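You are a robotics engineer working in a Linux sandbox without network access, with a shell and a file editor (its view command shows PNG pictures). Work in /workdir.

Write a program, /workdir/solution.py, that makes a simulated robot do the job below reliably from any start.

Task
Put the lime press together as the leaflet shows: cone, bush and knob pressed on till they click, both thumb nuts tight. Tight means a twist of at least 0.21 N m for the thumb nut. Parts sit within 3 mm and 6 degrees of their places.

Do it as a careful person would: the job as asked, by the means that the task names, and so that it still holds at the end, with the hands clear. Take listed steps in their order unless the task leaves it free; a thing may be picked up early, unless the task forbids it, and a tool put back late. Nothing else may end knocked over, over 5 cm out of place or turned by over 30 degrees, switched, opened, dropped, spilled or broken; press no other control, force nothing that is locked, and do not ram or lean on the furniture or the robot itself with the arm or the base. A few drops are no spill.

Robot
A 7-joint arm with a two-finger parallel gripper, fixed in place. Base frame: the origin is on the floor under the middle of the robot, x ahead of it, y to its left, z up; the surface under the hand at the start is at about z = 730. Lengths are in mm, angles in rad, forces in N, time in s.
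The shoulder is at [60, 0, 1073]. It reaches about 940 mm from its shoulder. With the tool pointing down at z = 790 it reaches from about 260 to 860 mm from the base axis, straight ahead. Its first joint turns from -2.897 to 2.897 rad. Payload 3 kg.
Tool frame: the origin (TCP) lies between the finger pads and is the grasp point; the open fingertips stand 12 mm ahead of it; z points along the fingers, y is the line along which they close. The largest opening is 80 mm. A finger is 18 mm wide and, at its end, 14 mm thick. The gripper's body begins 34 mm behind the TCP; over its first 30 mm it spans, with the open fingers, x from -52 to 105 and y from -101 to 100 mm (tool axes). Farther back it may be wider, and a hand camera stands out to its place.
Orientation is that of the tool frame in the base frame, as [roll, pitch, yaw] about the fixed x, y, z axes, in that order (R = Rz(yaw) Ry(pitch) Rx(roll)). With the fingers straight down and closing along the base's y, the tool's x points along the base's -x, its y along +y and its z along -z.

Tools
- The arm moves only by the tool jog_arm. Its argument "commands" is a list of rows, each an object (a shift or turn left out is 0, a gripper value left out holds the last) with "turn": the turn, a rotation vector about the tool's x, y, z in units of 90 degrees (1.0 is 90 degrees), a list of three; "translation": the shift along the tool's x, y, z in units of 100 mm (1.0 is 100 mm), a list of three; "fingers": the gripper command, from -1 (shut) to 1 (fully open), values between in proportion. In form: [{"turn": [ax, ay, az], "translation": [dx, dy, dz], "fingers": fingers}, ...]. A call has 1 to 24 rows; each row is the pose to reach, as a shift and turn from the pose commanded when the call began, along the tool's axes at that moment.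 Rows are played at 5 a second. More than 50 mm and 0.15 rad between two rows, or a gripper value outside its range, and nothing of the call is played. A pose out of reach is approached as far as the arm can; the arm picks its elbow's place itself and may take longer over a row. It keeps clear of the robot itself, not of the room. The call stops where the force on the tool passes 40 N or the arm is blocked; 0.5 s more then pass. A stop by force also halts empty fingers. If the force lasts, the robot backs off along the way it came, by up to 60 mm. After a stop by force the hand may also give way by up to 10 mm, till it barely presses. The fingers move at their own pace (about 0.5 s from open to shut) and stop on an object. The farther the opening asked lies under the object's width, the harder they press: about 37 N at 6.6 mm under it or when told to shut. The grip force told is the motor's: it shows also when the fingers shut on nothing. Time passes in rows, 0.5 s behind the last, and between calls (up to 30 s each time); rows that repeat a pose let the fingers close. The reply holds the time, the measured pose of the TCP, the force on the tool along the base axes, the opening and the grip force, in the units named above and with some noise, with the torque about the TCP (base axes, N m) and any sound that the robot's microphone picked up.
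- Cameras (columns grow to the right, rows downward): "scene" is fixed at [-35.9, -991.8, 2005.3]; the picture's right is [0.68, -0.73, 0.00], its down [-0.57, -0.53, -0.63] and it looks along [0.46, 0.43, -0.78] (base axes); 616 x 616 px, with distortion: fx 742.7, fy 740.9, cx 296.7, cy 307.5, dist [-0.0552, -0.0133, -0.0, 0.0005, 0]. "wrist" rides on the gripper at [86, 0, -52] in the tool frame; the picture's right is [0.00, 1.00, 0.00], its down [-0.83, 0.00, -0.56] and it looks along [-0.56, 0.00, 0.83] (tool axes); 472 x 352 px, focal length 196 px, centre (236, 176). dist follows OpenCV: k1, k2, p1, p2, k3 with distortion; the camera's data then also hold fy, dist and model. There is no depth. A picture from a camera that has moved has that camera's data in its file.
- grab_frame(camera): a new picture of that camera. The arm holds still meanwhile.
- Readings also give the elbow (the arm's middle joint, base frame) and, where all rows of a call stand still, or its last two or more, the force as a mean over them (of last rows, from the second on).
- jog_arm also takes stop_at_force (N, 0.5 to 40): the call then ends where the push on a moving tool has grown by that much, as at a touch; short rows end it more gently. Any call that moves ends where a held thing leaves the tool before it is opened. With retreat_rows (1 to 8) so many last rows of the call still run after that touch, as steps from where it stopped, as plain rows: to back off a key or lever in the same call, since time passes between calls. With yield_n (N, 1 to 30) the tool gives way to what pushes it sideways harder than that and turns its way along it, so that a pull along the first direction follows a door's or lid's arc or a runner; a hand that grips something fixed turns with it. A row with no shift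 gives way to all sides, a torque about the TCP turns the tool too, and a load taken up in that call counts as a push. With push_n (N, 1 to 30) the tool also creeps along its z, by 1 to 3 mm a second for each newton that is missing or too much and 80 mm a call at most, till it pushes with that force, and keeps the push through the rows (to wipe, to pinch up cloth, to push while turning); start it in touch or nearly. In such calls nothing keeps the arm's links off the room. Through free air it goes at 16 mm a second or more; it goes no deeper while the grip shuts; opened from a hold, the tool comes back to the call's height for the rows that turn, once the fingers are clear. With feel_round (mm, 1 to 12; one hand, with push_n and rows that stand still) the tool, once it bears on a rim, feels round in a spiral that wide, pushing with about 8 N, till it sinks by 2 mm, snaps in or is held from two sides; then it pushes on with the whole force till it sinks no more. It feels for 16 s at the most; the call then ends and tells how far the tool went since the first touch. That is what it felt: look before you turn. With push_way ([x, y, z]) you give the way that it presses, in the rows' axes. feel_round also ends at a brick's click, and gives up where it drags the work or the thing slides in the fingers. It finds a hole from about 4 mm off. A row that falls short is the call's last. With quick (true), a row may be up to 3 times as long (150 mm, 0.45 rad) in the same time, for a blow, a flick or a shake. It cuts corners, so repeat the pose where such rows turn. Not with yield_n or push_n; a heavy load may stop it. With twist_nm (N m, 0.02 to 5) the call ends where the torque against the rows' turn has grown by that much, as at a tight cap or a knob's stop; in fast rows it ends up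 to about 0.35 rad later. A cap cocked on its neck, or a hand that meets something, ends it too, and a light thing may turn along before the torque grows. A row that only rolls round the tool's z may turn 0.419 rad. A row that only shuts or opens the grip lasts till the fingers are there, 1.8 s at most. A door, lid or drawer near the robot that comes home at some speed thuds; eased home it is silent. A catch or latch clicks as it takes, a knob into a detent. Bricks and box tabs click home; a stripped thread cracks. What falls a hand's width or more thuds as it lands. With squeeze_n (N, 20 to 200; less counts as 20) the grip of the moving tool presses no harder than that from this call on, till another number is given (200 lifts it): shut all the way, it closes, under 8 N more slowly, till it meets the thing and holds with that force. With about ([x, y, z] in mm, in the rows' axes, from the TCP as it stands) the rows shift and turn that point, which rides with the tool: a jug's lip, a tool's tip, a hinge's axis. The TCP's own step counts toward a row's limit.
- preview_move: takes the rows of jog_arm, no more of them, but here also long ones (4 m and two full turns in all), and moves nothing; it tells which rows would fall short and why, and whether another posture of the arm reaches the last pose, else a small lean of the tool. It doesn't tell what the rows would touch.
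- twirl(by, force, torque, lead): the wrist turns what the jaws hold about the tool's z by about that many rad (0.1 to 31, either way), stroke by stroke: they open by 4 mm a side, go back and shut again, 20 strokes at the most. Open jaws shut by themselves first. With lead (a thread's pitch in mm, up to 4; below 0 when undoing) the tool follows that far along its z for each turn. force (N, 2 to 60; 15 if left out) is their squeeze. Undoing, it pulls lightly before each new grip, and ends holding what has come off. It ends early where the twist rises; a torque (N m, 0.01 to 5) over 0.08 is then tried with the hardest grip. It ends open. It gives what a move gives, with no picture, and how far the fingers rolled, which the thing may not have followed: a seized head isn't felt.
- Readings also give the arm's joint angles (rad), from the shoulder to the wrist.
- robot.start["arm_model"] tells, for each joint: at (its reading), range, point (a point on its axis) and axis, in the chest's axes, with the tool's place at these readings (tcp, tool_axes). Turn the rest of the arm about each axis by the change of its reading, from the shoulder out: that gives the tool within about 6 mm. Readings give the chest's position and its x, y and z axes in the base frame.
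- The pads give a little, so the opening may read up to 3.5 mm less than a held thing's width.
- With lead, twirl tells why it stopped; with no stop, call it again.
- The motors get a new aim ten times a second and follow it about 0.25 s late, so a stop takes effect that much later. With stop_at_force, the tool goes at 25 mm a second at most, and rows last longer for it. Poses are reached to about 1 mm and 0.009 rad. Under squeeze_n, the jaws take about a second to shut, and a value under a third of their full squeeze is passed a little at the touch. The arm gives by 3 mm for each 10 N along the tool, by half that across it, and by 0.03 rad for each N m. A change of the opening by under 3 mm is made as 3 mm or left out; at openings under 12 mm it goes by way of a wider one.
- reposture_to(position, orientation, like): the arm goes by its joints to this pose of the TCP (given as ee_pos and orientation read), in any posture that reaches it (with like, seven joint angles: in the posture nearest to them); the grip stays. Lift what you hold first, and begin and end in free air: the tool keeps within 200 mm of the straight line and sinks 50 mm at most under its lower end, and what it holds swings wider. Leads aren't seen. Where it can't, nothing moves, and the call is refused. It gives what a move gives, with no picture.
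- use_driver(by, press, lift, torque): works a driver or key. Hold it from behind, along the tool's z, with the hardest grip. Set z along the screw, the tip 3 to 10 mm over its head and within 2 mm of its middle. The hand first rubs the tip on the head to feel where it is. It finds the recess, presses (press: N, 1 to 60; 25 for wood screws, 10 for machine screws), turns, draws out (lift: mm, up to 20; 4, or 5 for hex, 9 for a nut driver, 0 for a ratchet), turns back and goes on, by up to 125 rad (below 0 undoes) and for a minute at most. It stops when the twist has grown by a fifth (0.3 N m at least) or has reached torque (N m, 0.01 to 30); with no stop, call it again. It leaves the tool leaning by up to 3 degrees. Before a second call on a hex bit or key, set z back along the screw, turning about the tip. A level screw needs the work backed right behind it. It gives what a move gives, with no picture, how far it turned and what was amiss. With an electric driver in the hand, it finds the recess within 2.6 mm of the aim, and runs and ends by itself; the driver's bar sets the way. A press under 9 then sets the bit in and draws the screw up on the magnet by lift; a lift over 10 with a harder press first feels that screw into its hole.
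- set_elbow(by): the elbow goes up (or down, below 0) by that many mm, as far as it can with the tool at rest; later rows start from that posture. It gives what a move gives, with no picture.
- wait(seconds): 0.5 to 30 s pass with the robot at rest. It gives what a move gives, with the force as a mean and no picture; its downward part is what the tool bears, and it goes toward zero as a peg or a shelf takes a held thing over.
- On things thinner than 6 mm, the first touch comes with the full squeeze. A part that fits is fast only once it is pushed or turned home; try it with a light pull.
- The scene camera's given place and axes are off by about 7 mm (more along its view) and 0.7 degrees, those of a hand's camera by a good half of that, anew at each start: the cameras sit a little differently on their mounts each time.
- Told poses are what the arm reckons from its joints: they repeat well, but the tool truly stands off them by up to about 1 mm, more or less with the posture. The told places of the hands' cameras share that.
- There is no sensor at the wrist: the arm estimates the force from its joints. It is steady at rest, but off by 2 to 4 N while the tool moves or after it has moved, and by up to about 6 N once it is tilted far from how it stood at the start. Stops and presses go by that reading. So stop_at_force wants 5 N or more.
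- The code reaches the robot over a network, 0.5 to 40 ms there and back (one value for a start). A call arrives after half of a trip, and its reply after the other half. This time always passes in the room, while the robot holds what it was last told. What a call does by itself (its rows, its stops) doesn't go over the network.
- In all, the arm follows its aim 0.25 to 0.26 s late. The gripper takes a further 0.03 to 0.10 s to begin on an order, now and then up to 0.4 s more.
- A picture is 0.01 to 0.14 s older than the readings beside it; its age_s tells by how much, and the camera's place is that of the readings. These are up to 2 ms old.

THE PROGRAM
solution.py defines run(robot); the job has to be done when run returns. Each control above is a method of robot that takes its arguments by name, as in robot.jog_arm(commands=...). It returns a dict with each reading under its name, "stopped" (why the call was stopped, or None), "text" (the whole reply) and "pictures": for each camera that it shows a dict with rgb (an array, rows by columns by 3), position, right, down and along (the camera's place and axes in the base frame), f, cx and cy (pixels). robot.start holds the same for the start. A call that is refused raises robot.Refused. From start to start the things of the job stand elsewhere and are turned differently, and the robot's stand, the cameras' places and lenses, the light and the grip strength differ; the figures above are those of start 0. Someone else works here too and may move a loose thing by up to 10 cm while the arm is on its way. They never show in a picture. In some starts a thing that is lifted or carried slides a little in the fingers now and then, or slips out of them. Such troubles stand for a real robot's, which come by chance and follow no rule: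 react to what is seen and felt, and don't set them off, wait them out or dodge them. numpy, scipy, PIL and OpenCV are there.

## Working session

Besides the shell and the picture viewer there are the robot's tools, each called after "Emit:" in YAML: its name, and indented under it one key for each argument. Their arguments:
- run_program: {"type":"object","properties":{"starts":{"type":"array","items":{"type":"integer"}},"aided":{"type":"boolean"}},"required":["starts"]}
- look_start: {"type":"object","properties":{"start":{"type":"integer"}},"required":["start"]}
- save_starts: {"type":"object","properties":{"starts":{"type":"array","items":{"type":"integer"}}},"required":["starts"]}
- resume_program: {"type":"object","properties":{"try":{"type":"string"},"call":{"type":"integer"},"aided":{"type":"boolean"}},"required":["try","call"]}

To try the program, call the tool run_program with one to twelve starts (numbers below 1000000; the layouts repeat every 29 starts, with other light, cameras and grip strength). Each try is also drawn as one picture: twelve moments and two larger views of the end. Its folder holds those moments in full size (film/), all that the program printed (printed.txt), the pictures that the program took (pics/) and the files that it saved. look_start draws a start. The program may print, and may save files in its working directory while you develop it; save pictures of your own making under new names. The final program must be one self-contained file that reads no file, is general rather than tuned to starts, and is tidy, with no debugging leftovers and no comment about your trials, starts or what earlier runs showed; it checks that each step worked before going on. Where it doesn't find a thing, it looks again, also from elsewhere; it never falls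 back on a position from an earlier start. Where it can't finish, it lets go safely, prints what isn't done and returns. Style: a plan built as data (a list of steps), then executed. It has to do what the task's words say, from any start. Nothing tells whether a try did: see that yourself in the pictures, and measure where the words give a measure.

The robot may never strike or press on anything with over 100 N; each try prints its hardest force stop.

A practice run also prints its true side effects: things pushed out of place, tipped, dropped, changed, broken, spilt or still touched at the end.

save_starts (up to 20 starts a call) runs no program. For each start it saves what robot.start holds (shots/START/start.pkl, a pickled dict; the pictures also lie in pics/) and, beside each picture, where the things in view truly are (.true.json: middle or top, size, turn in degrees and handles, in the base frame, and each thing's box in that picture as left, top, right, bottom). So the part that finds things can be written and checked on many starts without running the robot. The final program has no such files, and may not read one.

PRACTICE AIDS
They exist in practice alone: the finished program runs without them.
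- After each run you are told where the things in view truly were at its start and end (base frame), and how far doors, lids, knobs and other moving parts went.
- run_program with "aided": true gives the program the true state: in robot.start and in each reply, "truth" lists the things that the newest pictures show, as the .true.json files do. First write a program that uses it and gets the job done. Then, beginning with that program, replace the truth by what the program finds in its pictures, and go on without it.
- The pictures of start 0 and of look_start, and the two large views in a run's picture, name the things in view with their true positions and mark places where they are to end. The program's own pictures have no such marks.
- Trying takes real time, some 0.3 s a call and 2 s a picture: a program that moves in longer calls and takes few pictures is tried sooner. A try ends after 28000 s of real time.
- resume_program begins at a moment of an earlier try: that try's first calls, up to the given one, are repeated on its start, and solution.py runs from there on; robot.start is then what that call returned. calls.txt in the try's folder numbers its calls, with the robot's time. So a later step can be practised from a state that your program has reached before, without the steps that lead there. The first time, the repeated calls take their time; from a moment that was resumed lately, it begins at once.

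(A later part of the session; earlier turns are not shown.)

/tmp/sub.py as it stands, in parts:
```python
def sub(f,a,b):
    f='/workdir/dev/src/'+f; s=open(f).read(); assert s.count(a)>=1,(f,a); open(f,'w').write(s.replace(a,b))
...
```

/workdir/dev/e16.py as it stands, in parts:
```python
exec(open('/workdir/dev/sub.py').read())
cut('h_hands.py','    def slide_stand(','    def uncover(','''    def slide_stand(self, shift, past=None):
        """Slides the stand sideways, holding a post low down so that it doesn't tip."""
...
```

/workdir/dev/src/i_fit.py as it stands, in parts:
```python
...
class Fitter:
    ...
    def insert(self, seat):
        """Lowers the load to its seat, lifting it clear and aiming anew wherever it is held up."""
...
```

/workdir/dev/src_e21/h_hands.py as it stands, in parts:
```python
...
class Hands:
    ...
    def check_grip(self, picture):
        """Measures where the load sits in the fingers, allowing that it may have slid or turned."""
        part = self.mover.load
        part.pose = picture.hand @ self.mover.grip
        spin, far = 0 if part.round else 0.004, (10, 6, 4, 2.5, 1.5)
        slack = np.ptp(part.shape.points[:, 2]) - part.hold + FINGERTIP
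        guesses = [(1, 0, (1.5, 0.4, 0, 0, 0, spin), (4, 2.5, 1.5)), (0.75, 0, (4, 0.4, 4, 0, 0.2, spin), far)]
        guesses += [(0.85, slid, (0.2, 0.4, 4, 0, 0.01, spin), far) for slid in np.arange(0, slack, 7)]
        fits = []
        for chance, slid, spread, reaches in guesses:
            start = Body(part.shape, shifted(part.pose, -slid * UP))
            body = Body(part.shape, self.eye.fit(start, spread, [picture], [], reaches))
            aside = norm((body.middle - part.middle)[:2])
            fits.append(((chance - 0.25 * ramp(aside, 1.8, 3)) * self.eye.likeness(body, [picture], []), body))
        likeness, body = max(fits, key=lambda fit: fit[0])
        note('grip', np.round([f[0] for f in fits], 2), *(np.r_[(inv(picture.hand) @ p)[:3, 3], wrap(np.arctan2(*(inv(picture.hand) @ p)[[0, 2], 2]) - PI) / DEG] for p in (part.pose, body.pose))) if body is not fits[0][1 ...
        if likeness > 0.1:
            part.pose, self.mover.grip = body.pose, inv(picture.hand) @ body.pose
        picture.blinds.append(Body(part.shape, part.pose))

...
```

```bash
cd /workdir && cat dev/src/i_fit.py dev/src/j_plan.py && grep -n "def fit" -A32 dev/src/e_eye.py
```

```text
# ---------------------------------------------------------------- putting parts together

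class Fitter:
    """Carries out the steps of the leaflet: place, press and tighten."""

    NUDGES = ((0, 0), (0, 0), (-1, 0), (1, 0), (-2, 0), (2, 0), (0, 1), (0, -1),
              (-1.2, 1.2), (1.2, -1.2), (-1.2, -1.2), (1.2, 1.2))
    PUSHES = (14, 20, 25, 30, 30)
    TWIST, PROOF, SNUG, PITCH = 0.4, 0.32, 0.08, 1.25

    def __init__(self, hands):
        self.hands, self.scout, self.mover = hands, hands.scout, hands.mover
        self.arm, self.bench, self.eye = hands.arm, hands.bench, hands.eye

    def over(self, seat, height, spin=0.0):
        """The pose of a part at a height over its seat."""
        return self.bench.stand.pose @ frame((0, seat.y, height), spin * UP)

    def height(self):
        """How high the load's foot is above the stand's."""
        return (self.arm.pose @ self.mover.grip)[2, 3] - self.bench.top

    def line_up(self, seat):
        """Brings the load over its seat; tells its spin there and how low the hand can take it."""
        part, grip = self.mover.load, self.mover.grip
        spins = np.arange(24) * PI / 12 if part.round else (PI / 2, -PI / 2)
        options = list(product(seat.height + seat.proud + np.arange(13), spins))
        goals = [self.over(seat, *option) @ inv(grip) for option in options]
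        costs = [0.3 * (height - seat.height) for height, _ in options]
        rises = [max(seat.entry + 22, 130) - height for height, _ in options]
        approach = self.mover.choose(goals, costs, min(80, part.width + 12), rises, close=self.bench.press)
        if approach is None:
            raise Trouble(f"the {part.name} can't be seated with this grip")
        self.mover.travel(approach)
        lowest = inv(self.bench.stand.pose) @ approach.goal @ grip
        note('line up', round(heading(lowest[:3, 0]) / DEG), 'drop', round(lowest[2, 3] - seat.height - seat.proud), 'cost', round(approach.cost, 2))
        return heading(lowest[:3, 0]), lowest[2, 3]

    def measure(self, seat):
        """Measures the load and the press in the same pictures; tells how far off the seat's axis to aim."""
        hover, pictures = self.arm.aim, []
        for peek in seat.peeks:
            self.mover.slide(shifted(hover, peek * self.bench.site[:3, 0]))
            pictures.append(self.eye.snap())
            self.hands.check_grip(pictures[-1])
        self.mover.slide(hover)
        if self.hands.skew > 2.5 * self.hands.STRAIGHT:
            raise Trouble(f"the {seat.part} has turned in the fingers")
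        self.scout.track_press(pictures, (0, seat.y, seat.height))
        if seat.onto == "stand":
            return np.zeros(3)
        mate = next((part for part in self.bench.press[1:] if part.name == seat.onto), Body(STUD, self.over(seat, 0)))
        others = [part for part in self.bench.press[1:] if part is not mate]
        pose = self.eye.fit(mate, (0.8, 0.8, 0, 0.004, 0.004, 0), pictures, others, (4, 2.5, 1.5))
        note('mate', round(self.eye.likeness(Body(mate.shape, pose), pictures, others), 2), (pose - mate.pose)[:2, 3])
        along = (self.bench.top + seat.entry - pose[2, 3]) / pose[2, 2]
        return apply(pose, along * UP) - self.over(seat, seat.entry)[:3, 3]

    def insert(self, seat):
        """Lowers the load to its seat, lifting it clear and aiming anew wherever it is held up."""
        spin, lowest = self.line_up(seat)

        def hand(height, shift):
            return shifted(self.over(seat, height, spin), shift) @ inv(self.mover.grip)

        if self.height() > seat.entry + 30:
            self.mover.slide(hand(seat.entry + 22, self.measure(seat)))
        for count, nudge in enumerate(self.NUDGES):
            nudge = self.arm.pose[:3, :2] @ nudge * (1, 1, 0)
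            aside = self.measure(seat) + nudge
            self.mover.slide(hand(seat.entry + 6, aside))
            if self.mover.feel(hand(max(seat.entry - 10, lowest), aside)) and seat.entry - 10 > lowest:
                self.mover.feel(hand(lowest, nudge))
            note('insert', aside[:2], 'short by', round(self.height() - lowest, 1), self.arm.state['contact_force'])
            if lowest + 2.5 < self.height() < lowest + 12:
                self.arm.push_down(8)
                note('pushed', round(self.height() - lowest, 1), self.arm.state['contact_force'])
            if self.height() < lowest + min(3 + 0.4 * count, 4.5):
                return
            self.mover.slide(shifted(self.arm.aim, (seat.entry + 22 - self.height()) * UP), step=9)
        raise Trouble(f"the {seat.part} doesn't go into its place")

    def sits(self, part, seat, *heights):
        """Tells by sight whether the part sits level at one of the heights over the seat."""
        part.seat, part.pose = None, self.over(seat, heights[0], PI / 2)
        pictures = self.scout.look_at(part)
        self.scout.track_press(pictures, (0, seat.y, seat.height))
        others, play = self.bench.things(but=[part]), 0 if part.round else 0.02

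        def fit(height, spread):
            start = Body(part.shape, self.over(seat, height, PI / 2))
            body = Body(part.shape, self.eye.fit(start, spread, pictures, others, (6, 4, 2.5, 1.5)))
            return self.eye.likeness(body, pictures, others), norm(body.middle - start.middle), body.pose

        level, off, pose = max((fit(height, (1, 1, 0, 0, 0, play)) for height in heights), key=lambda fit: fit[0])
        free, _, part.pose = fit(np.mean(heights), (3, 3, 3, 0.06, 0.06, play))
        note('sits', part.name, np.round([level, free], 2), round(off, 1), part)
        if level > max(0.22, 0.6 * free) and off < 3:
            part.seat, part.pose = seat, pose
        return part.seat is seat

    def nearest(self, seat, lost=np.inf):
        """The nearest loose part for the seat and its distance; a lost one counts as that far off."""
        spot = self.over(seat, seat.height)[:3, 3]
        ways = {part: lost if part.pose is None else norm(part.middle - spot)
                for part in self.bench.parts if part.name == seat.part and not part.seat}
        return min(ways.items(), key=lambda way: way[1])

    def place(self, seat):
        """Puts the nearest loose part of its kind into the seat."""
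        part, _ = self.nearest(seat)
        self.hands.fetch(part)
        self.arm.clicked = False
        self.insert(seat)
        self.hands.release()
        self.mover.slide(shifted(self.arm.aim, 45 * UP))
        if not self.sits(part, seat, seat.height + seat.proud):
            raise Trouble(f"the {part.name} doesn't sit in its place")

    def come_down_on(self, part, height, gap):
        """Lowers the upright hand till its TCP is on a seated part's axis, at a height above its foot."""
        goals = [hand_frame(part.pose[:3, 3] + (height + 2) * UP, yaw) for yaw in np.arange(24) * PI / 12]
        approach = self.mover.choose(goals, 0, gap, 45, close=self.bench.press)
        if approach is None:
            raise Trouble(f"the {part.name} can't be reached")
        goal = shifted(approach.goal, self.hands.reach_for(part, approach) - 2 * UP)
        self.arm.set_gap(gap)
        self.mover.slide(shifted(goal, 20 * UP))
        if not self.mover.feel(goal, within=4.5):
            raise Trouble(f"the fingers met something on the way to the {part.name}")

    def reverse(self, seat):
        """Takes the seat's part off again, and the one that it should click into, and turns that one over."""
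        for part in map(self.bench.part_in, (seat, seat.catch)):
            part.seat = None
            self.hands.pick(part, self.hands.grasp(part))
            self.hands.stage()
        self.hands.turn_over(part)

    def press(self, seat):
        """Presses on the part till it clicks, with a fingertip either side of the rod where that stands out."""
        part = self.bench.part_in(seat)
        top = part.shape.points[:, 2].max()
        self.come_down_on(part, top + FINGERTIP, 15 if seat.height + top < seat.entry else 0)
        for force in self.PUSHES:
            if not self.arm.clicked:
                self.arm.push_down(force)
        part.fast = self.arm.clicked
        note('pressed', self.arm.pose[2, 3], self.arm.state['contact_force'], part.fast)
        self.mover.slide(shifted(self.arm.aim, 45 * UP))
        if not part.fast:
            if seat.catch:
                self.reverse(seat)
            raise Trouble(f"the {part.name} didn't click")
        part.pose = shifted(part.pose, -seat.proud * UP)

    def resists_twist(self, part):
        """Grips the nut hard and turns it on slowly; tells whether the twist rises to what is wanted."""
        spare = self.mover.linkage.range[6].mean() - self.arm.posture[6]
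        self.mover.slide(self.arm.aim @ frame(turn=np.clip(spare, -0.7, 0) * UP))
        self.arm.set_gap(0)
        if not part.width - 7 < self.arm.gap < part.width + 1.3:
            raise Trouble(f"the fingers missed the {part.name}")
        rows = [{"turn": [0, 0, 0.02 * count]} for count in range(1, 21)]
        self.arm.command("jog_arm", commands=rows, twist_nm=self.PROOF)
        note('proof', self.arm.state['stopped'], self.arm.state['ft_torque'], self.arm.gap)
        resists = self.arm.stopped_by("torque")
        if resists:
            self.arm.slide(self.arm.aim @ frame(turn=self.SNUG * UP))
        self.arm.set_gap(part.width + 12)
        return resists

    def is_tight(self, part):
        """The arm's sense of twist drifts, so the nut has to resist three times running."""
        return all(self.resists_twist(part) for _ in range(3))

    def tighten(self, seat):
        """Runs the nut down its stud, the fingertips kept above the bar, till the twist shows that it is tight."""
        part = self.bench.part_in(seat)
        self.come_down_on(part, part.hold + 0.5, part.width + 10)
        left = (part.pose[2, 3] - self.bench.top - seat.height) / self.PITCH * 2 * PI
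        tight = left < 20 and self.is_tight(part)
        for _ in range(5):
            if not tight:
                turn = float(np.clip(left + 6, 6, 24))
                self.arm.command("twirl", by=turn, force=20, torque=self.TWIST, lead=self.PITCH)
                note('twirl', round(turn), self.arm.pose[:3, 3], self.arm.state['stopped'], self.arm.state.get('fingers rolled'), self.arm.state['contact_force'])
                left = max(left - self.arm.state.get("fingers rolled", turn), 0)
                height = self.bench.top + seat.height + left / (2 * PI) * self.PITCH + part.hold + 1.5
                self.mover.slide(shifted(self.arm.aim, (height - self.arm.aim[2, 3]) * UP))
                tight = self.is_tight(part)
        self.mover.slide(shifted(self.arm.aim, 45 * UP))
        part.fast = self.sits(part, seat, seat.height) and tight
        if not part.fast:
            raise Trouble(f"the {part.name} isn't tight")

    def perform(self, action, seat):
        if self.mover.load:
            self.hands.stage()
        getattr(self, action)(seat)

    def is_done(self, action, seat):
        part = self.bench.part_in(seat)
        return part is not None and (action == "place" or part.fast)

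    def check_seat(self, seat):
        """Looks whether the seat still holds its part, or whether one has dropped into it."""
        part = self.bench.part_in(seat)
        part, distance = (part, 0) if part else self.nearest(seat, lost=0)
        if distance < 75 and not part.fast:
            pose = part.pose
            if not self.sits(part, seat, *spaced(seat.height + seat.proud, seat.height, 2)):
                part.pose = pose

    def recover(self, seat):
        """Gets the hand clear and empty after trouble at a seat, and looks how things stand."""
        self.mover.failures.append(self.mover.target)
        if not self.mover.load and self.arm.gap > 4:
            self.arm.set_gap(self.arm.gap + 8 * (self.arm.state["grasp_force"] > 5))
        if self.arm.aim[2, 3] < self.bench.top + 260:
            self.mover.feel(shifted(self.arm.aim, 30 * UP), 15)
        if self.mover.load:
            self.hands.stage()
        self.scout.take_stock()
        self.check_seat(seat)
        all_found = all(part.pose is not None for part in self.bench.parts)
        if all_found and not self.bench.part_in(seat) and len(self.bench.press) > 1:
            self.check_seat(self.bench.press[-1].seat)


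# ---------------------------------------------------------------- the plan

KIT = (
    dict(name="cup", shape=CUP, width=58, waists=(40, 25, 12), hold=46),
    dict(name="sieve", shape=SIEVE, width=58, waists=(16,), hold=21.8),
    dict(name="cone", shape=CONE, width=36, waists=(11,), hold=17, ends=(0,)),
    dict(name="plunger", shape=PLUNGER, width=10, waists=(90, 110, 70), hold=104, ends=(0,), lies=103),
    dict(name="cross bar", shape=BAR, width=32, waists=(8,), hold=13.2, ends=(0, 90), round=False,
         spans=(0, -35, 35, -70, 70)),
    dict(name="bush", shape=BUSH, width=28, waists=(15.5,), hold=23),
    dict(name="thumb nut", shape=NUT, width=29.6, waists=(11.5,), hold=14.5),
    dict(name="thumb nut", shape=NUT, width=29.6, waists=(11.5,), hold=14.5),
    dict(name="knob", shape=KNOB, width=38, waists=(20,), hold=21),
)

IN_RING = Seat("cup", onto="stand", entry=22, height=14)
ON_CUP = Seat("sieve", onto="cup", entry=74, height=66)
IN_SIEVE = Seat("cone", onto="sieve", entry=92, height=80, proud=1)
ON_CONE = Seat("plunger", onto="cone", entry=116, height=80)
ON_POSTS = Seat("cross bar", onto="stand", entry=205, height=150, peeks=(-95, -50, 45))
IN_BAR = Seat("bush", onto="plunger", entry=205, height=152, proud=1, catch=ON_POSTS)
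RIGHT_STUD = Seat("thumb nut", onto="stud", entry=175, height=162, proud=7, y=-POST_Y)
LEFT_STUD = Seat("thumb nut", onto="stud", entry=175, height=162, proud=7, y=POST_Y)
ON_ROD = Seat("knob", onto="plunger", entry=205, height=195, proud=1.5)

PLAN = (
    ("place", IN_RING),
    ("place", ON_CUP),
    ("place", IN_SIEVE),
    ("press", IN_SIEVE),
    ("place", ON_CONE),
    ("place", ON_POSTS),
    ("place", IN_BAR),
    ("press", IN_BAR),
    ("place", RIGHT_STUD),
    ("tighten", RIGHT_STUD),
    ("place", LEFT_STUD),
    ("tighten", LEFT_STUD),
    ("place", ON_ROD),
    ("press", ON_ROD),
)

TRIES = 10


def attempt(action, *arguments):
    """Runs an action; tells whether it went without trouble."""
    try:
        action(*arguments)
    except (Trouble, ValueError) as trouble:
        print(f"Trouble: {trouble}")
        return False
    return True


def run(robot):
    mover = Mover(Arm(robot), Bench([Part(pose=None, **entry) for entry in KIT]))
    scout = Scout(mover)
    fitter = Fitter(Hands(scout))
    tries, left = dict.fromkeys(PLAN, 0), list(PLAN)
    if any(attempt(scout.begin) for _ in range(3)):
        while left and tries[left[0]] < TRIES:
            action, seat = left[0]
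            tries[action, seat] += 1
            if not attempt(fitter.perform, action, seat):
                any(attempt(fitter.recover, seat) for _ in range(3))
            left = [step for step in PLAN if not fitter.is_done(*step)]
        if mover.load:
            attempt(fitter.hands.let_go)
        attempt(fitter.hands.restore_stand)
        attempt(mover.travel, mover.perch)
    for action, seat in left:
        print(f"Not done: {action} the {seat.part}")
    if not left:
        print("The lime press is put together.")
190:    def fit(self, body, spread, pictures, others, reaches=(4, 2.5, 1.5), slack=(0,) * 7):
191-        """The pose near the body's at which its edges lie on those in the pictures.
192-
193-        The spread tells how far it may be shifted along, and turned about, its own axes. The slack
194-        tells the same for the camera in the tool's frame, and for the bleeding of light across edges.
195-        """
196-        mount, bleed, pivot = self.mount, self.bleed, body.shape.middle
197-        ways = np.diag([*spread, *slack])
198-        ways = ways[ways.any(1)]
199-
200-        def model(values):
201-            change = values @ ways
202-            return (body.pose @ frame(pivot + change[:3], change[3:6]) @ frame(-pivot),
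203-                    frame(change[6:9], change[9:12]) @ mount, bleed + change[12])
204-
205-        def misses(pose, mount, bleed):
206-            return np.concatenate([
207-                ((picture.pixels(apply(inv(picture.hand @ mount) @ pose, outline.points)) - edges)
208-                 * outline.normals).sum(1) - bleed * np.where(outline.paints == "hole", 0, 1)
209-                for picture, outline, edges, _ in found])
210-
211-        values, pose, unit = np.zeros(len(ways)), body.pose, np.eye(len(ways))
212-        for reach in reaches:
213-            outlines = [(picture, picture.outline(Body(body.shape, pose), others)) for picture in pictures]
214-            found = [(picture, outline, *picture.find_edges(outline, reach))
215-                     for picture, outline in outlines if len(outline.points)]
216-            if not found:
217-                break
218-            quality = np.concatenate([item[3] for item in found])
219-            miss = misses(*model(values))
220-            rates = np.transpose([(misses(*model(values + 0.01 * way)) - miss) / 0.01 for way in unit])
221-            step = np.zeros(len(values))
222-            for scale in (reach, reach / 2, reach / 4, reach / 4):
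```

```bash
cd /workdir && python3 - <<'E'
import sys; sys.path.insert(0,'dev')
from sub import *
sub('h_hands.py', """        spin, far = 0 if part.round else 0.004, (10, 6, 4, 2.5, 1.5)
""", """        (roll, spin), far = (0.2, 0) if part.round else (0, 0.004), (10, 6, 4, 2.5, 1.5)
""")
sub('h_hands.py', "(0.75, 0, (4, 0.4, 4, 0, 0.2, spin), far)]", "(0.75, 0, (4, 1, 4, roll, 0.2, spin), far)]")
E
grep -n "roll, spin" -A3 dev/src/h_hands.py; ./build.sh; ls runs | tail -3
```

```text
266:        (roll, spin), far = (0.2, 0) if part.round else (0, 0.004), (10, 6, 4, 2.5, 1.5)
267-        slack = np.ptp(part.shape.points[:, 2]) - part.hold + FINGERTIP
268-        guesses = [(1, 0, (1.5, 0.4, 0, 0, 0, spin), (4, 2.5, 1.5)), (0.75, 0, (4, 1, 4, roll, 0.2, spin), far)]
269-        guesses += [(0.85, slid, (0.2, 0.4, 4, 0, 0.01, spin), far) for slid in np.arange(0, slack, 7)]
1945 solution.py
084_start2084
084_start2099
084_start2125
```

Emit:
run_program:
  starts: [1127,1117,1121,1123,1124,1126,1128,1129,1130,1102,1109,1125]

```text
start 1127: the program ran to its end; ended at 1159 s after 573 calls; force stops 0; side effects: none; picture: runs/085_start1127/film.png
truly, at the start (base frame, mm): steel juice cup middle [765.0, 327.0, 772.0], turned 156.0 degrees; pip sieve middle [562.0, 88.0, 754.0], turned -29.0 degrees; plunger middle [786.0, 151.0, 804.0], turned 71.0 degrees; cross bar middle [768.0, -376.0, 748.0], turned -156.0 degrees; ribbed cone middle [661.0, 332.0, 760.0], turned 79.0 degrees; guide bush middle [513.0, -176.0, 744.0], turned 87.0 degrees; thumb nut middle [520.0, -91.0, 742.0], turned -95.0 degrees; thumb nut middle [849.0, -195.0, 750.0], turned 67.0 degrees; push knob middle [574.0, -384.0, 757.0], turned -15.0 degrees
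truly, at the end (base frame, mm): steel juice cup middle [733.0, -51.0, 786.0], turned 140.0 degrees; pip sieve middle [733.0, -52.0, 820.0], turned -30.0 degrees; plunger middle [733.0, -52.0, 884.0], turned 57.0 degrees; cross bar middle [732.0, -52.0, 898.0], turned 89.0 degrees; guide bush middle [732.0, -52.0, 905.0], turned 23.0 degrees; thumb nut middle [731.0, -119.0, 912.0], turned -86.0 degrees; thumb nut middle [732.0, 17.0, 912.0], turned 41.0 degrees; push knob middle [733.0, -52.0, 952.0], turned -13.0 degrees
[165] ## Trouble: the cross bar slipped out of the fingers
[194] ## Trouble: the cross bar slipped out of the fingers
[253] ## Trouble: the bush slipped out of the fingers
[350] ## Trouble: there is no free way for the arm
[463] ## Trouble: the thumb nut isn't where it was
[573] ## The lime press is put together.

start 1117: the program ran to its end; ended at 1009 s after 462 calls; force stops 0; side effects: none; picture: runs/085_start1117/film.png
truly, at the start (base frame, mm): steel juice cup middle [785.0, 207.0, 772.0], turned 74.0 degrees; pip sieve middle [622.0, 152.0, 754.0], turned -15.0 degrees; plunger middle [710.0, 254.0, 804.0], turned 5.0 degrees; cross bar middle [774.0, -261.0, 748.0], turned 61.0 degrees; ribbed cone middle [554.0, 25.0, 760.0], turned -3.0 degrees; guide bush middle [584.0, -109.0, 752.0], turned -88.0 degrees; thumb nut middle [471.0, 153.0, 743.0], turned 103.0 degrees; thumb nut middle [675.0, -206.0, 750.0], turned 64.0 degrees; push knob middle [527.0, -362.0, 757.0], turned 124.0 degrees
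truly, at the end (base frame, mm): steel juice cup middle [682.0, -1.0, 786.0], turned 18.0 degrees; pip sieve middle [682.0, -1.0, 820.0], turned -59.0 degrees; plunger middle [683.0, -1.0, 884.0], turned -9.0 degrees; cross bar middle [683.0, -1.0, 898.0], turned 90.0 degrees; guide bush middle [683.0, -1.0, 905.0], turned -58.0 degrees; thumb nut middle [682.0, 68.0, 912.0], turned -8.0 degrees; thumb nut middle [682.0, -68.0, 912.0], turned 65.0 degrees; push knob middle [683.0, -1.0, 952.0], turned 173.0 degrees
[45] ## Trouble: the cup slipped out of the fingers
[213] ## Trouble: the cross bar slipped out of the fingers
[462] ## The lime press is put together.

start 1121: the program ran to its end; ended at 992 s after 466 calls; force stops 1, the hardest at 40 N; side effects: none; picture: runs/085_start1121/film.png
truly, at the start (base frame, mm): steel juice cup middle [757.0, 336.0, 772.0], turned -40.0 degrees; pip sieve middle [546.0, -152.0, 754.0], turned -67.0 degrees; plunger middle [729.0, 132.0, 804.0], turned -134.0 degrees; cross bar middle [661.0, -292.0, 748.0], turned 60.0 degrees; ribbed cone middle [539.0, 111.0, 760.0], turned 55.0 degrees; guide bush middle [542.0, 8.0, 752.0], turned -26.0 degrees; thumb nut middle [470.0, -37.0, 742.0], turned 116.0 degrees; thumb nut middle [806.0, -362.0, 750.0], turned 170.0 degrees; push knob middle [623.0, -458.0, 757.0], turned -96.0 degrees; press stand middle [682.0, -50.0, 829.0], turned -90.0 degrees; white board middle [662.0, -50.0, 742.0], turned -90.0 degrees
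truly, at the end (base frame, mm): steel juice cup middle [683.0, -50.0, 786.0], turned -40.0 degrees; pip sieve middle [683.0, -49.0, 820.0], turned -68.0 degrees; plunger middle [682.0, -49.0, 884.0], turned -150.0 degrees; cross bar middle [682.0, -49.0, 898.0], turned 89.0 degrees; guide bush middle [682.0, -49.0, 905.0], turned -27.0 degrees; thumb nut middle [681.0, -118.0, 912.0], turned 58.0 degrees; thumb nut middle [683.0, 18.0, 912.0], turned 171.0 degrees; push knob middle [682.0, -49.0, 952.0], turned -127.0 degrees
[466] ## The lime press is put together.

start 1123: the program ran to its end; ended at 868 s after 392 calls; force stops 0; side effects: none; picture: runs/085_start1123/film.png
truly, at the start (base frame, mm): steel juice cup middle [654.0, 349.0, 772.0], turned -91.0 degrees; pip sieve middle [568.0, 345.0, 754.0], turned 67.0 degrees; plunger middle [659.0, 183.0, 804.0], turned -7.0 degrees; cross bar middle [703.0, -349.0, 748.0], turned -173.0 degrees; ribbed cone middle [518.0, 40.0, 760.0], turned -137.0 degrees; guide bush middle [633.0, -184.0, 752.0], turned 163.0 degrees; thumb nut middle [522.0, -266.0, 750.0], turned -37.0 degrees; thumb nut middle [786.0, -256.0, 750.0], turned 102.0 degrees; push knob middle [590.0, -86.0, 757.0], turned 113.0 degrees; press stand middle [682.0, 50.0, 829.0], turned -90.0 degrees; white board middle [662.0, 50.0, 742.0], turned -90.0 degrees
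truly, at the end (base frame, mm): steel juice cup middle [682.0, 48.0, 786.0], turned -75.0 degrees; pip sieve middle [681.0, 48.0, 820.0], turned 22.0 degrees; plunger middle [682.0, 48.0, 884.0], turned -21.0 degrees; cross bar middle [682.0, 48.0, 898.0], turned -90.0 degrees; guide bush middle [682.0, 48.0, 905.0], turned -166.0 degrees; thumb nut middle [681.0, 117.0, 912.0], turned -3.0 degrees; thumb nut middle [682.0, -19.0, 912.0], turned 166.0 degrees; push knob middle [682.0, 48.0, 952.0], turned 128.0 degrees
[392] ## The lime press is put together.

start 1124: the program ran to its end; ended at 966 s after 452 calls; force stops 0; side effects: none; picture: runs/085_start1124/film.png
truly, at the start (base frame, mm): steel juice cup middle [761.0, 116.0, 772.0], turned -172.0 degrees; pip sieve middle [553.0, 34.0, 754.0], turned 97.0 degrees; plunger middle [769.0, 286.0, 804.0], turned -109.0 degrees; cross bar middle [716.0, -396.0, 748.0], turned 156.0 degrees; ribbed cone middle [573.0, 194.0, 760.0], turned -77.0 degrees; guide bush middle [624.0, -243.0, 752.0], turned -113.0 degrees; thumb nut middle [566.0, -48.0, 750.0], turned 41.0 degrees; thumb nut middle [801.0, -225.0, 750.0], turned -169.0 degrees; push knob middle [546.0, -311.0, 757.0], turned 1.0 degrees; press stand middle [682.0, -50.0, 829.0], turned -90.0 degrees; white board middle [662.0, -50.0, 742.0], turned -90.0 degrees
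truly, at the end (base frame, mm): steel juice cup middle [682.0, -51.0, 786.0], turned 129.0 degrees; pip sieve middle [682.0, -51.0, 820.0], turned 96.0 degrees; plunger middle [683.0, -50.0, 884.0], turned -140.0 degrees; cross bar middle [683.0, -50.0, 898.0], turned 90.0 degrees; guide bush middle [683.0, -50.0, 905.0], turned -83.0 degrees; thumb nut middle [682.0, -118.0, 912.0], turned 11.0 degrees; thumb nut middle [682.0, 18.0, 912.0], turned -137.0 degrees; push knob middle [683.0, -50.0, 952.0], turned 31.0 degrees
[452] ## The lime press is put together.

start 1126: the program ran to its end; ended at 952 s after 432 calls; force stops 0; side effects: none; picture: runs/085_start1126/film.png
truly, at the start (base frame, mm): steel juice cup middle [798.0, 125.0, 772.0], turned -46.0 degrees; pip sieve middle [532.0, 146.0, 754.0], turned 127.0 degrees; plunger middle [683.0, 313.0, 804.0], turned -26.0 degrees; cross bar middle [657.0, -202.0, 748.0], turned 180.0 degrees; ribbed cone middle [554.0, 305.0, 760.0], turned 169.0 degrees; guide bush middle [550.0, -315.0, 752.0], turned -176.0 degrees; thumb nut middle [569.0, -463.0, 750.0], turned -179.0 degrees; thumb nut middle [680.0, -316.0, 750.0], turned 52.0 degrees; push knob middle [556.0, -404.0, 757.0], turned -10.0 degrees; press stand middle [682.0, -50.0, 829.0], turned -90.0 degrees; white board middle [662.0, -50.0, 742.0], turned -90.0 degrees
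truly, at the end (base frame, mm): steel juice cup middle [683.0, -49.0, 786.0], turned -92.0 degrees; pip sieve middle [684.0, -50.0, 820.0], turned 172.0 degrees; plunger middle [684.0, -50.0, 884.0], turned -56.0 degrees; cross bar middle [683.0, -50.0, 898.0], turned -90.0 degrees; guide bush middle [683.0, -50.0, 905.0], turned -132.0 degrees; thumb nut middle [683.0, 18.0, 912.0], turned -171.0 degrees; thumb nut middle [682.0, -118.0, 912.0], turned 75.0 degrees; push knob middle [684.0, -50.0, 952.0], turned 19.0 degrees
[95] ## Trouble: the cone isn't where it was
[432] ## The lime press is put together.

start 1128: the program ran to its end; ended at 968 s after 434 calls; force stops 0; side effects: none; picture: runs/085_start1128/film.png
truly, at the start (base frame, mm): steel juice cup middle [704.0, 211.0, 772.0], turned 16.0 degrees; pip sieve middle [537.0, 25.0, 754.0], turned -164.0 degrees; plunger middle [804.0, 281.0, 804.0], turned -33.0 degrees; cross bar middle [702.0, -286.0, 748.0], turned 41.0 degrees; ribbed cone middle [564.0, 347.0, 760.0], turned -79.0 degrees; guide bush middle [565.0, -208.0, 752.0], turned -146.0 degrees; thumb nut middle [616.0, 154.0, 750.0], turned -27.0 degrees; thumb nut middle [816.0, -176.0, 750.0], turned 52.0 degrees; push knob middle [538.0, -93.0, 757.0], turned -144.0 degrees
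truly, at the end (base frame, mm): steel juice cup middle [682.0, -1.0, 786.0], turned 30.0 degrees; pip sieve middle [682.0, -1.0, 820.0], turned -164.0 degrees; plunger middle [682.0, 0.0, 884.0], turned -62.0 degrees; cross bar middle [682.0, 0.0, 898.0], turned 90.0 degrees; guide bush middle [682.0, 0.0, 905.0], turned -116.0 degrees; thumb nut middle [681.0, 67.0, 912.0], turned -118.0 degrees; thumb nut middle [682.0, -69.0, 912.0], turned 101.0 degrees; push knob middle [682.0, 0.0, 952.0], turned -130.0 degrees
[434] ## The lime press is put together.

start 1129: the program ran to its end; ended at 887 s after 387 calls; force stops 0; side effects: none; picture: runs/085_start1129/film.png
truly, at the start (base frame, mm): steel juice cup middle [605.0, -519.0, 772.0], turned -108.0 degrees; pip sieve middle [523.0, -374.0, 754.0], turned -102.0 degrees; plunger middle [708.0, -373.0, 804.0], turned -89.0 degrees; cross bar middle [264.0, -767.0, 748.0], turned -50.0 degrees; ribbed cone middle [605.0, -245.0, 760.0], turned 74.0 degrees; guide bush middle [63.0, -701.0, 752.0], turned 96.0 degrees; thumb nut middle [115.0, -652.0, 750.0], turned -77.0 degrees; thumb nut middle [288.0, -661.0, 750.0], turned 122.0 degrees; push knob middle [95.0, -757.0, 757.0], turned -173.0 degrees
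truly, at the end (base frame, mm): steel juice cup middle [411.0, -554.0, 786.0], turned -168.0 degrees; pip sieve middle [411.0, -554.0, 820.0], turned -57.0 degrees; plunger middle [411.0, -554.0, 884.0], turned -119.0 degrees; cross bar middle [411.0, -554.0, 898.0], turned 45.0 degrees; guide bush middle [411.0, -554.0, 905.0], turned 171.0 degrees; thumb nut middle [459.0, -505.0, 912.0], turned -90.0 degrees; thumb nut middle [363.0, -601.0, 912.0], turned 60.0 degrees; push knob middle [411.0, -554.0, 952.0], turned -143.0 degrees
[387] ## The lime press is put together.

start 1130: the program ran to its end; ended at 975 s after 460 calls; force stops 0; side effects: none; picture: runs/085_start1130/film.png
truly, at the start (base frame, mm): steel juice cup middle [822.0, 217.0, 772.0], turned 126.0 degrees; pip sieve middle [561.0, -19.0, 754.0], turned -153.0 degrees; plunger middle [854.0, 384.0, 804.0], turned -39.0 degrees; cross bar middle [776.0, -181.0, 748.0], turned -45.0 degrees; ribbed cone middle [539.0, 217.0, 760.0], turned 103.0 degrees; guide bush middle [639.0, -173.0, 752.0], turned -90.0 degrees; thumb nut middle [685.0, 197.0, 750.0], turned -87.0 degrees; thumb nut middle [775.0, -68.0, 750.0], turned -67.0 degrees; push knob middle [676.0, -350.0, 757.0], turned 67.0 degrees; press stand middle [732.0, 50.0, 829.0], turned -90.0 degrees; white board middle [712.0, 50.0, 742.0], turned -90.0 degrees
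truly, at the end (base frame, mm): steel juice cup middle [731.0, 50.0, 786.0], turned 66.0 degrees; pip sieve middle [731.0, 49.0, 820.0], turned -153.0 degrees; plunger middle [731.0, 50.0, 884.0], turned -40.0 degrees; cross bar middle [731.0, 49.0, 898.0], turned -90.0 degrees; guide bush middle [731.0, 49.0, 905.0], turned -75.0 degrees; thumb nut middle [731.0, 118.0, 912.0], turned -117.0 degrees; thumb nut middle [732.0, -18.0, 912.0], turned -38.0 degrees; push knob middle [731.0, 50.0, 952.0], turned 127.0 degrees
[460] ## The lime press is put together.

start 1102: the program ran to its end; ended at 1023 s after 499 calls; force stops 0; side effects: none; picture: runs/085_start1102/film.png
truly, at the start (base frame, mm): steel juice cup middle [790.0, 101.0, 772.0], turned -76.0 degrees; pip sieve middle [501.0, -40.0, 754.0], turned -179.0 degrees; plunger middle [785.0, -29.0, 804.0], turned 93.0 degrees; cross bar middle [723.0, -309.0, 748.0], turned 86.0 degrees; ribbed cone middle [569.0, 231.0, 760.0], turned 178.0 degrees; guide bush middle [428.0, -171.0, 740.0], turned -152.0 degrees; thumb nut middle [549.0, -474.0, 750.0], turned -176.0 degrees; thumb nut middle [682.0, -506.0, 750.0], turned -124.0 degrees; push knob middle [518.0, -400.0, 757.0], turned -106.0 degrees
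truly, at the end (base frame, mm): steel juice cup middle [682.0, -101.0, 786.0], turned -136.0 degrees; pip sieve middle [682.0, -101.0, 820.0], turned 179.0 degrees; plunger middle [683.0, -102.0, 884.0], turned 92.0 degrees; cross bar middle [682.0, -102.0, 898.0], turned 90.0 degrees; guide bush middle [682.0, -102.0, 905.0], turned -133.0 degrees; thumb nut middle [681.0, -169.0, 912.0], turned -179.0 degrees; thumb nut middle [682.0, -33.0, 912.0], turned -77.0 degrees; push knob middle [683.0, -102.0, 952.0], turned -76.0 degrees
[68] ## Trouble: the sieve isn't where it was
[499] ## The lime press is put together.

start 1109: the program ran to its end; ended at 976 s after 441 calls; force stops 0; side effects: none; picture: runs/085_start1109/film.png
truly, at the start (base frame, mm): steel juice cup middle [727.0, 340.0, 772.0], turned 57.0 degrees; pip sieve middle [596.0, 271.0, 754.0], turned -8.0 degrees; plunger middle [694.0, 138.0, 804.0], turned -151.0 degrees; cross bar middle [752.0, -290.0, 748.0], turned -90.0 degrees; ribbed cone middle [523.0, 179.0, 760.0], turned -167.0 degrees; guide bush middle [464.0, -89.0, 744.0], turned 87.0 degrees; thumb nut middle [522.0, 40.0, 750.0], turned -174.0 degrees; thumb nut middle [690.0, -297.0, 750.0], turned -117.0 degrees; push knob middle [596.0, -435.0, 757.0], turned 51.0 degrees; press stand middle [682.0, -50.0, 829.0], turned -90.0 degrees
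truly, at the end (base frame, mm): steel juice cup middle [682.0, -52.0, 786.0], turned 26.0 degrees; pip sieve middle [682.0, -52.0, 820.0], turned -53.0 degrees; plunger middle [682.0, -51.0, 884.0], turned -166.0 degrees; cross bar middle [682.0, -51.0, 898.0], turned -90.0 degrees; guide bush middle [682.0, -51.0, 905.0], turned -105.0 degrees; thumb nut middle [682.0, 17.0, 912.0], turned 173.0 degrees; thumb nut middle [681.0, -119.0, 912.0], turned -150.0 degrees; push knob middle [682.0, -51.0, 952.0], turned 81.0 degrees
[334] ## Trouble: the thumb nut slipped out of the fingers
[441] ## The lime press is put together.

start 1125: the program ran to its end; ended at 1019 s after 483 calls; force stops 0; side effects: none; picture: runs/085_start1125/film.png
truly, at the start (base frame, mm): steel juice cup middle [363.0, 826.0, 772.0], turned -128.0 degrees; pip sieve middle [271.0, 639.0, 754.0], turned -79.0 degrees; plunger middle [336.0, 712.0, 804.0], turned -24.0 degrees; cross bar middle [684.0, 352.0, 748.0], turned -177.0 degrees; ribbed cone middle [399.0, 454.0, 760.0], turned -42.0 degrees; guide bush middle [642.0, 188.0, 752.0], turned 10.0 degrees; thumb nut middle [433.0, 359.0, 750.0], turned -68.0 degrees; thumb nut middle [754.0, 263.0, 750.0], turned -52.0 degrees; push knob middle [411.0, 225.0, 745.0], turned 112.0 degrees
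truly, at the end (base frame, mm): steel juice cup middle [553.0, 482.0, 786.0], turned 175.0 degrees; pip sieve middle [553.0, 482.0, 820.0], turned -79.0 degrees; plunger middle [554.0, 483.0, 884.0], turned -54.0 degrees; cross bar middle [554.0, 482.0, 898.0], turned 135.0 degrees; guide bush middle [554.0, 482.0, 905.0], turned -65.0 degrees; thumb nut middle [601.0, 434.0, 912.0], turned -87.0 degrees; thumb nut middle [505.0, 530.0, 912.0], turned -50.0 degrees; push knob middle [554.0, 483.0, 952.0], turned -23.0 degrees
[39] ## Trouble: the cup isn't where it was
[483] ## The lime press is put together.
```

```bash
cd /workdir; cp -r dev/src dev/src_e23; ./dg.py 085_start1121; grep -n -i "force" runs/085_start1121/calls.txt | head; python3 /tmp/t86.py 085; cat dg.py | head -40
```

```text
== 085_start1121 cpu 132 pics 106 calls 467
   [42] grip [0.46 0.48 0.53 0.5 0.02 0.01] [ 0.26 0. 45.69 -0.11] [ 0.05 -0.09 46.31 0.06]
   [95] ## [95] STOPPED jog_arm: stopped in row 1: the force on the tool passed its limit at 40 N (the readings are from after the stop); the commanded pose is now the measu
   [97] grip [0.44 0.56 0.6 0.6 0.6 0.34 0.02] [-0.54 0. 16.89 0. ] [-0.13 -0. 18.98 0.78]
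   [105] insert [0.76 1.08] short by 4.2 [0.0, -1.3, -1.2]
   [106] pushed -1.1 [-2.4, -2.3, 7.7]
   [161] grip [0.52 0.49 0.56 0.56] [ 0.25 0. 13.19 0. ] [ 0.4 -0.09 13.25 -0.44]
   [230] stage [529.86 165.99 758.99] cost 0.39 tilt 0
   [255] insert [0.02 0.12] short by 5.0 [-1.4, -1.0, -0.3]
   [256] pushed 0.3 [-2.3, -3.0, 4.8]
   [273] proof None [0.08, -0.12, 0.07] 28.7
   [279] proof None [-0.03, -0.07, -0.05] 29.0
   [322] stage [652.76 191.58 759.6 ] cost 1.01 tilt 0
   [363] proof None [0.1, 0.03, -0.03] 29.0
   [369] proof None [0.06, -0.01, -0.09] 29.0
   [392] track [0.55 0.55] [0.61 1.07] -0.56 rough [0.75 1.3 ] [682.09 -47.86]
   [414] stage [532.99 167.35 765.5 ] cost 1.08 tilt 0
   [435] grip [0.65 0.63 0.69 0.69 0.69 0. ] [-0.05 0. 20.79 0. ] [-0.76 -0.09 21.28 0.21]
   [441] insert [1.19 0.05] short by 6.0 [-0.2, -1.4, -0.6]
   [442] pushed 5.6 [-4.3, -2.6, 6.3]
   [446] insert [ 1.55 -0.25] short by 7.8 [-1.1, -0.7, -1.8]
   [447] pushed 7.8 [-0.3, -0.8, 6.6]
cup tries [(1, 12)] [] | sits min (0.43, '1125') ratio 0.86 off 1.1 | inspect [(0.17, '1117'), (0.46, '1117'), (0.55, '1125')]
sieve tries [(1, 12)] [] | sits min (0.39, '1125') ratio 0.9 off 1.9 | inspect [(0.69, '1125'), (0.74, '1129'), (0.75, '1128')]
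cone tries [(1, 12)] [] | sits min (0.48, '1125') ratio 0.82 off 1.9 | inspect [(0.78, '1102'), (0.78, '1125'), (0.79, '1124')]
plunger tries [(1, 12)] [] | sits min (0.58, '1125') ratio 0.95 off 1.1 | inspect [(0.61, '1128'), (0.63, '1130'), (0.67, '1125')]
cross bar tries [(1, 12)] [] | sits min (0.54, '1125') ratio 0.94 off 0.9 | inspect [(0.59, '1123'), (0.61, '1123'), (0.64, '1127')]
bush tries [(1, 12)] [] | sits min (0.43, '1130') ratio 0.88 off 1.5 | inspect [(0.55, '1102'), (0.71, '1109'), (0.72, '1127')]
thumb nut tries [(1, 22), (2, 1), (3, 1)] ['1129'] | sits min (0.57, '1130') ratio 0.79 off 0.9 | inspect [(0.0, '1128'), (0.5, '1127'), (0.51, '1102')]
knob tries [(1, 11), (3, 1)] ['1121'] | sits min (0.64, '1125') ratio 0.85 off 1.8 | inspect [(0.6, '1125'), (0.68, '1130'), (0.7, '1117')]
cone [19, 19, 19, 20, 20, 20, 20, 20, 21, 21, 21, 22] True
bush [20, 21, 22, 23, 24, 24, 24, 25, 27, 28, 29, 30] True
knob [14, 18, 19, 19, 19, 19, 19, 19, 20, 20, 20, 22] True
[(0.0, 'cone', '1126'), (0.0, 'cup', '1125'), (0.0, 'thumb nut', '1127'), (0.01, 'sieve', '1102'), (0.28, 'thumb nut', '1102'), (0.33, 'cross bar', '1127'), (0.38, 'cone', '1125'), (0.41, 'thumb nut', '1121'), (0.43, 'bush', '1123'), (0.44, 'plunger', '1130'), (0.45, 'thumb nut', '1125'), (0.46, 'cross bar', '1117'), (0.46, 'cup', '1117'), (0.46, 'thumb nut', '1130'), (0.47, 'cone', '1123'), (0.47, 'thumb nut', '1121'), (0.48, 'cone', '1128'), (0.48, 'thumb nut', '1126'), (0.5, 'plunger', '1123'), (0.52, 'cone', '1130')]
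#!/usr/bin/env python3
import sys,glob,re
for d in sorted(glob.glob(f'/workdir/runs/{sys.argv[1]}*')):
    try: N=open(d+'/notes.txt').read().split('\n')
    except Exception: continue
    print('==',d[14:],N[-2]); ins=[]
    for l in N:
        t=l.split('] ',1)[-1]; w=t.split()
        if not w: continue
        show=False
        if w[0]=='##': show='heard snap' not in t and 'put together' not in t
        elif w[0] in('grip','review','track','stock','stage','draw','drawn','pushed'): show=True
        elif w[0]=='insert': show=float(re.search(r'short by (\S+)',t)[1])>2.5
        elif w[0] in('inspect','find'):
            m=re.match(r'\S+ (.*?) (\d\.\d+) \[(.*?)\] t(\d+) \(true \[(.*?)\] t(\S+)\)',t)
            if m:
                e=sum((float(a)-float(b))**2 for a,b in zip(m[3].split(),m[5].split(',')))**.5
                show=float(m[2])<.42 or e>(3 if w[0]=='inspect' else 8) or abs(float(m[4])-float(m[6]))>12
            else: show=float(re.search(r' (\d\.\d+) ',t+' ')[1])<.42 if re.search(r' (\d\.\d+) ',t+' ') else True
        elif w[0]=='hover': show=float(w[1])<.4
        elif w[0]=='mate': show=float(w[1])<.35
        elif w[0]=='sits':
            a,b=map(float,re.search(r'\[(.*?)\]',t)[1].split()); show=a<.4 or a<.8*b
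        elif w[0]=='proof': show='torque' not in t
        elif w[0]=='after': show='False' in t
        elif w[0] in('Traceback',): show=True
        if show: print('  ',re.sub(r'\s+',' ',l)[:int(sys.argv[2]) if sys.argv[2:] else 170])
```

```bash
cd /workdir && ./nt.sh 085_start1121 84 108 | cut -c1-400; sed -n 88,100p runs/085_start1121/calls.txt | cut -c1-300; cat dev/src/c_arm.py
```

```text
[85] sits sieve [0.78 0.87] 1.5 [682.7 -46.9 819.3] t1
[89] inspect cone 0.82 [538.9 113.  759.9] t0
[92] hover 0.79 [ 0.54 -0.24  0.  ] cost 0.08 lean 0
[95] ##   [95] STOPPED jog_arm: stopped in row 1: the force on the tool passed its limit at 40 N (the readings are from after the stop); the commanded pose is now the measured one F=[-1.0, -2.7, -0.8]
[95] gap 34.5
[97] grip [0.44 0.56 0.6  0.6  0.6  0.34 0.02] [-0.54  0.   16.89  0.  ] [-0.13 -0.   18.98  0.78]
[100] line up 120 drop 3 cost 1.72
[101] mate 0.89 [ 0.47 -0.49]
[103] mate 0.88 [ 0.33 -0.31]
[105] insert [0.76 1.08] short by 4.2 [0.0, -1.3, -1.2]
[106] pushed -1.1 [-2.4, -2.3, 7.7]
cpu 132 pics 106 calls 467
88 148.2 s reposture_to
89 148.2 s grab_frame
90 150.7 s jog_arm
91 151.8 s reposture_to
92 151.9 s grab_frame
93 152.6 s jog_arm
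94 156.8 s jog_arm
95 157.5 s jog_arm
96 159.7 s jog_arm
97 159.7 s grab_frame
98 162.3 s jog_arm
99 164.1 s reposture_to
100 165.4 s jog_arm
# ---------------------------------------------------------------- the arm

class Trouble(Exception):
    """Something didn't go as planned; the step may be tried again."""


class Refusal(Trouble):
    """The robot wouldn't make a move."""


class Linkage:
    """The arm's kinematics. Every method works on a whole batch of postures."""

    def __init__(self, start):
        model = start["arm_model"]
        chest = np.eye(4)
        chest[:3, :3], chest[:3, 3] = np.transpose(start["chest axes"]), start["chest position"]
        self.home, self.range = np.array(model["at"]), np.array(model["range"])
        self.points = apply(chest, model["point"])
        axes = np.array(model["axis"]) @ chest[:3, :3].T
        self.axes = axes / norm(axes, axis=1, keepdims=True)
        turn = Rotation.from_matrix(np.transpose(model["tool_axes"])).as_rotvec()
        self.tool = chest @ frame(model["tcp"], turn)
        self.twists = np.zeros((7, 4, 4))
        for twist, axis, point in zip(self.twists, self.axes, self.points):
            twist[:3, :3], twist[:3, 3] = np.cross(np.eye(3), axis), np.cross(point, axis)
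        self.shoulder, elbow, wrist = self.points[[1, 3, 5]]
        side, motor = self.axes[5], apply(self.tool, (0, 0, -207))
        self.balls = (
            [(2, p, 85) for p in np.linspace(self.shoulder, elbow, 5)[2:]]
            + [(4, p, 80) for p in np.linspace(elbow, wrist, 8)[:4]]
            + [(4, p + 75 * side, 52) for p in np.linspace(wrist, wrist - 200 * self.axes[4], 6)]
            + [(4, wrist + d * side, 62) for d in (0, 40, 76)]
            + [(5, p, 54) for p in (motor, (motor + wrist) / 2, apply(self.tool, (0, 0, -245)))])

    def links(self, postures):
        """How each link has moved from its place at the start."""
        angles = (np.atleast_2d(postures) - self.home)[..., None, None]
        steps = np.eye(4) + np.sin(angles) * self.twists + (1 - np.cos(angles)) * (self.twists @ self.twists)
        for joint in range(1, 7):
            steps[:, joint] = steps[:, joint - 1] @ steps[:, joint]
        return steps

    def pose(self, posture):
        return self.links(posture)[0, 6] @ self.tool

    def reach(self, goals, seeds, rounds=14):
        """The postures nearest the seeds that put the tool at the goals, and which of them do."""
        postures = np.array(seeds, float)
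        for _ in range(rounds):
            links = self.links(postures)
            tools = links[:, 6] @ self.tool
            turn = Rotation.from_matrix(goals[:, :3, :3] @ tools[:, :3, :3].transpose(0, 2, 1))
            error = np.c_[(goals - tools)[:, :3, 3] / 300, turn.as_rotvec()]
            axes = np.einsum("njab,jb->nja", links[..., :3, :3], self.axes)
            points = np.einsum("njab,jb->nja", links[..., :3, :3], self.points) + links[..., :3, 3]
            rates = np.concatenate([np.cross(axes, tools[:, None, :3, 3] - points) / 300, axes], axis=2)
            weights = np.linalg.solve(rates.transpose(0, 2, 1) @ rates + 1e-4 * np.eye(6), error[..., None])
            step = (rates @ weights)[..., 0]
            postures += step / np.maximum(1, np.abs(step).max(1, keepdims=True) / 0.4)
        room = np.minimum(postures - self.range[:, 0], self.range[:, 1] - postures)
        return postures, (norm(error, axis=1) < 1e-3) & (room.min(1) > 0.15) & (postures[:, 3] > 0.62)

    def seeds(self, goals, swivel):
        """Postures with the elbow up, swung sideways by swivel, that suit the goals roughly."""
        wrists = goals[:, :3, 3] - 207 * goals[:, :3, 2] - self.shoulder
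        azimuth = heading(wrists.T)
        roll = azimuth - heading(goals[:, :3, 1].T) + PI / 2
        middle = self.range[6].mean()
        return np.transpose(np.broadcast_arrays(
            azimuth - swivel, 0.4, swivel, 1.9, 0, 0.9, middle + wrap(roll - middle)))

    def track(self, posture, shift):
        """The postures at every 10 mm of a straight shift of the tool, and whether each is in reach."""
        tool, parts = self.pose(posture), np.linspace(np.zeros(3), shift, int(norm(shift) / 10 + 0.9) + 1)
        goals = np.array([shifted(tool, part) for part in parts])
        return self.reach(goals, np.tile(posture, (len(goals), 1)), rounds=8)

    def clearance(self, postures, bodies, hand_points):
        """For each posture, the least distance from the arm and hand to any of the bodies."""
        links = self.links(postures)
        least = clearance(links[:, 6] @ self.tool, bodies, hand_points)
        balls = np.stack([links[:, link, :3] @ np.append(p, 1) for link, p, _ in self.balls], axis=1)
        radii = np.array([radius for _, _, radius in self.balls])
        for body in bodies:
            away = body.distance(balls.reshape(-1, 3), 120).reshape(len(links), -1) - radii
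            least = np.minimum(least, away.min(1))
        return least


class Arm:
    """The robot's controls, in terms of poses in the base frame."""

    def __init__(self, robot):
        self.robot, self.state = robot, robot.start
        self.aim, self.clicked = self.pose, False

    @property
    def pose(self):
        turn = Rotation.from_euler("xyz", self.state["orientation"])
        return frame(self.state["ee_pos"], turn.as_rotvec())

    @property
    def posture(self):
        return np.array(self.state["joint angles"], float)

    @property
    def gap(self):
        return self.state["finger_gap"]

    def command(self, control, aim=None, **arguments):
        """Runs a control that is meant to end at aim; tells whether it ran to its end."""
        try:
            self.state = getattr(self.robot, control)(**arguments)
        except self.robot.Refused as refusal:
            raise Refusal(f"the robot refused {control}: {refusal}") from None
        self.clicked |= any(sound in str(self.state.get("heard")) for sound in ("snap", "click"))
        finished = not self.state["stopped"]
        self.aim = aim if finished and aim is not None else self.pose
        return finished

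    def slide(self, goal, step=30.0, **options):
        """Moves the tool along a straight line; tells whether it got there."""
        change = inv(self.aim) @ goal
        shift, turn = change[:3, 3], Rotation.from_matrix(change[:3, :3]).as_rotvec()
        count = int(max(norm(shift) / step, norm(turn) / 0.1)) + 1
        if count > 24:
            halfway = self.aim @ frame(shift / 2, turn / 2)
            return self.slide(halfway, step, **options) and self.slide(goal, step, **options)
        rows = [{"translation": (part * shift / 100).tolist(), "turn": (part * turn / (PI / 2)).tolist()}
                for part in np.arange(1, count + 1) / count]
        return self.command("jog_arm", goal, commands=rows, **options)

    def swing(self, goal, posture):
        """Moves joint by joint to the goal; tells whether it got there."""
        angles = Rotation.from_matrix(goal[:3, :3]).as_euler("xyz")
        return self.command("reposture_to", goal, position=goal[:3, 3].tolist(),
                            orientation=angles.tolist(), like=posture.tolist())

    def set_gap(self, gap, **options):
        row = {"fingers": float(np.clip(gap / 40 - 1, -1, 1))}
        self.command("jog_arm", self.aim, commands=[row], **options)

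    def push_down(self, force, shift=(0, 0, 0)):
        """Pushes with the force, for a moment or along a shift."""
        axes = self.aim[:3, :3]
        steps = np.linspace(0, 1, int(np.clip(norm(shift) / 5, 8, 24)))
        rows = [{"translation": (step / 100 * axes.T @ shift).tolist()} for step in steps]
        self.command("jog_arm", commands=rows, push_n=force, push_way=(-axes[2]).tolist())

    def stopped_by(self, *words):
        return any(word in (self.state["stopped"] or "") for word in words)
```

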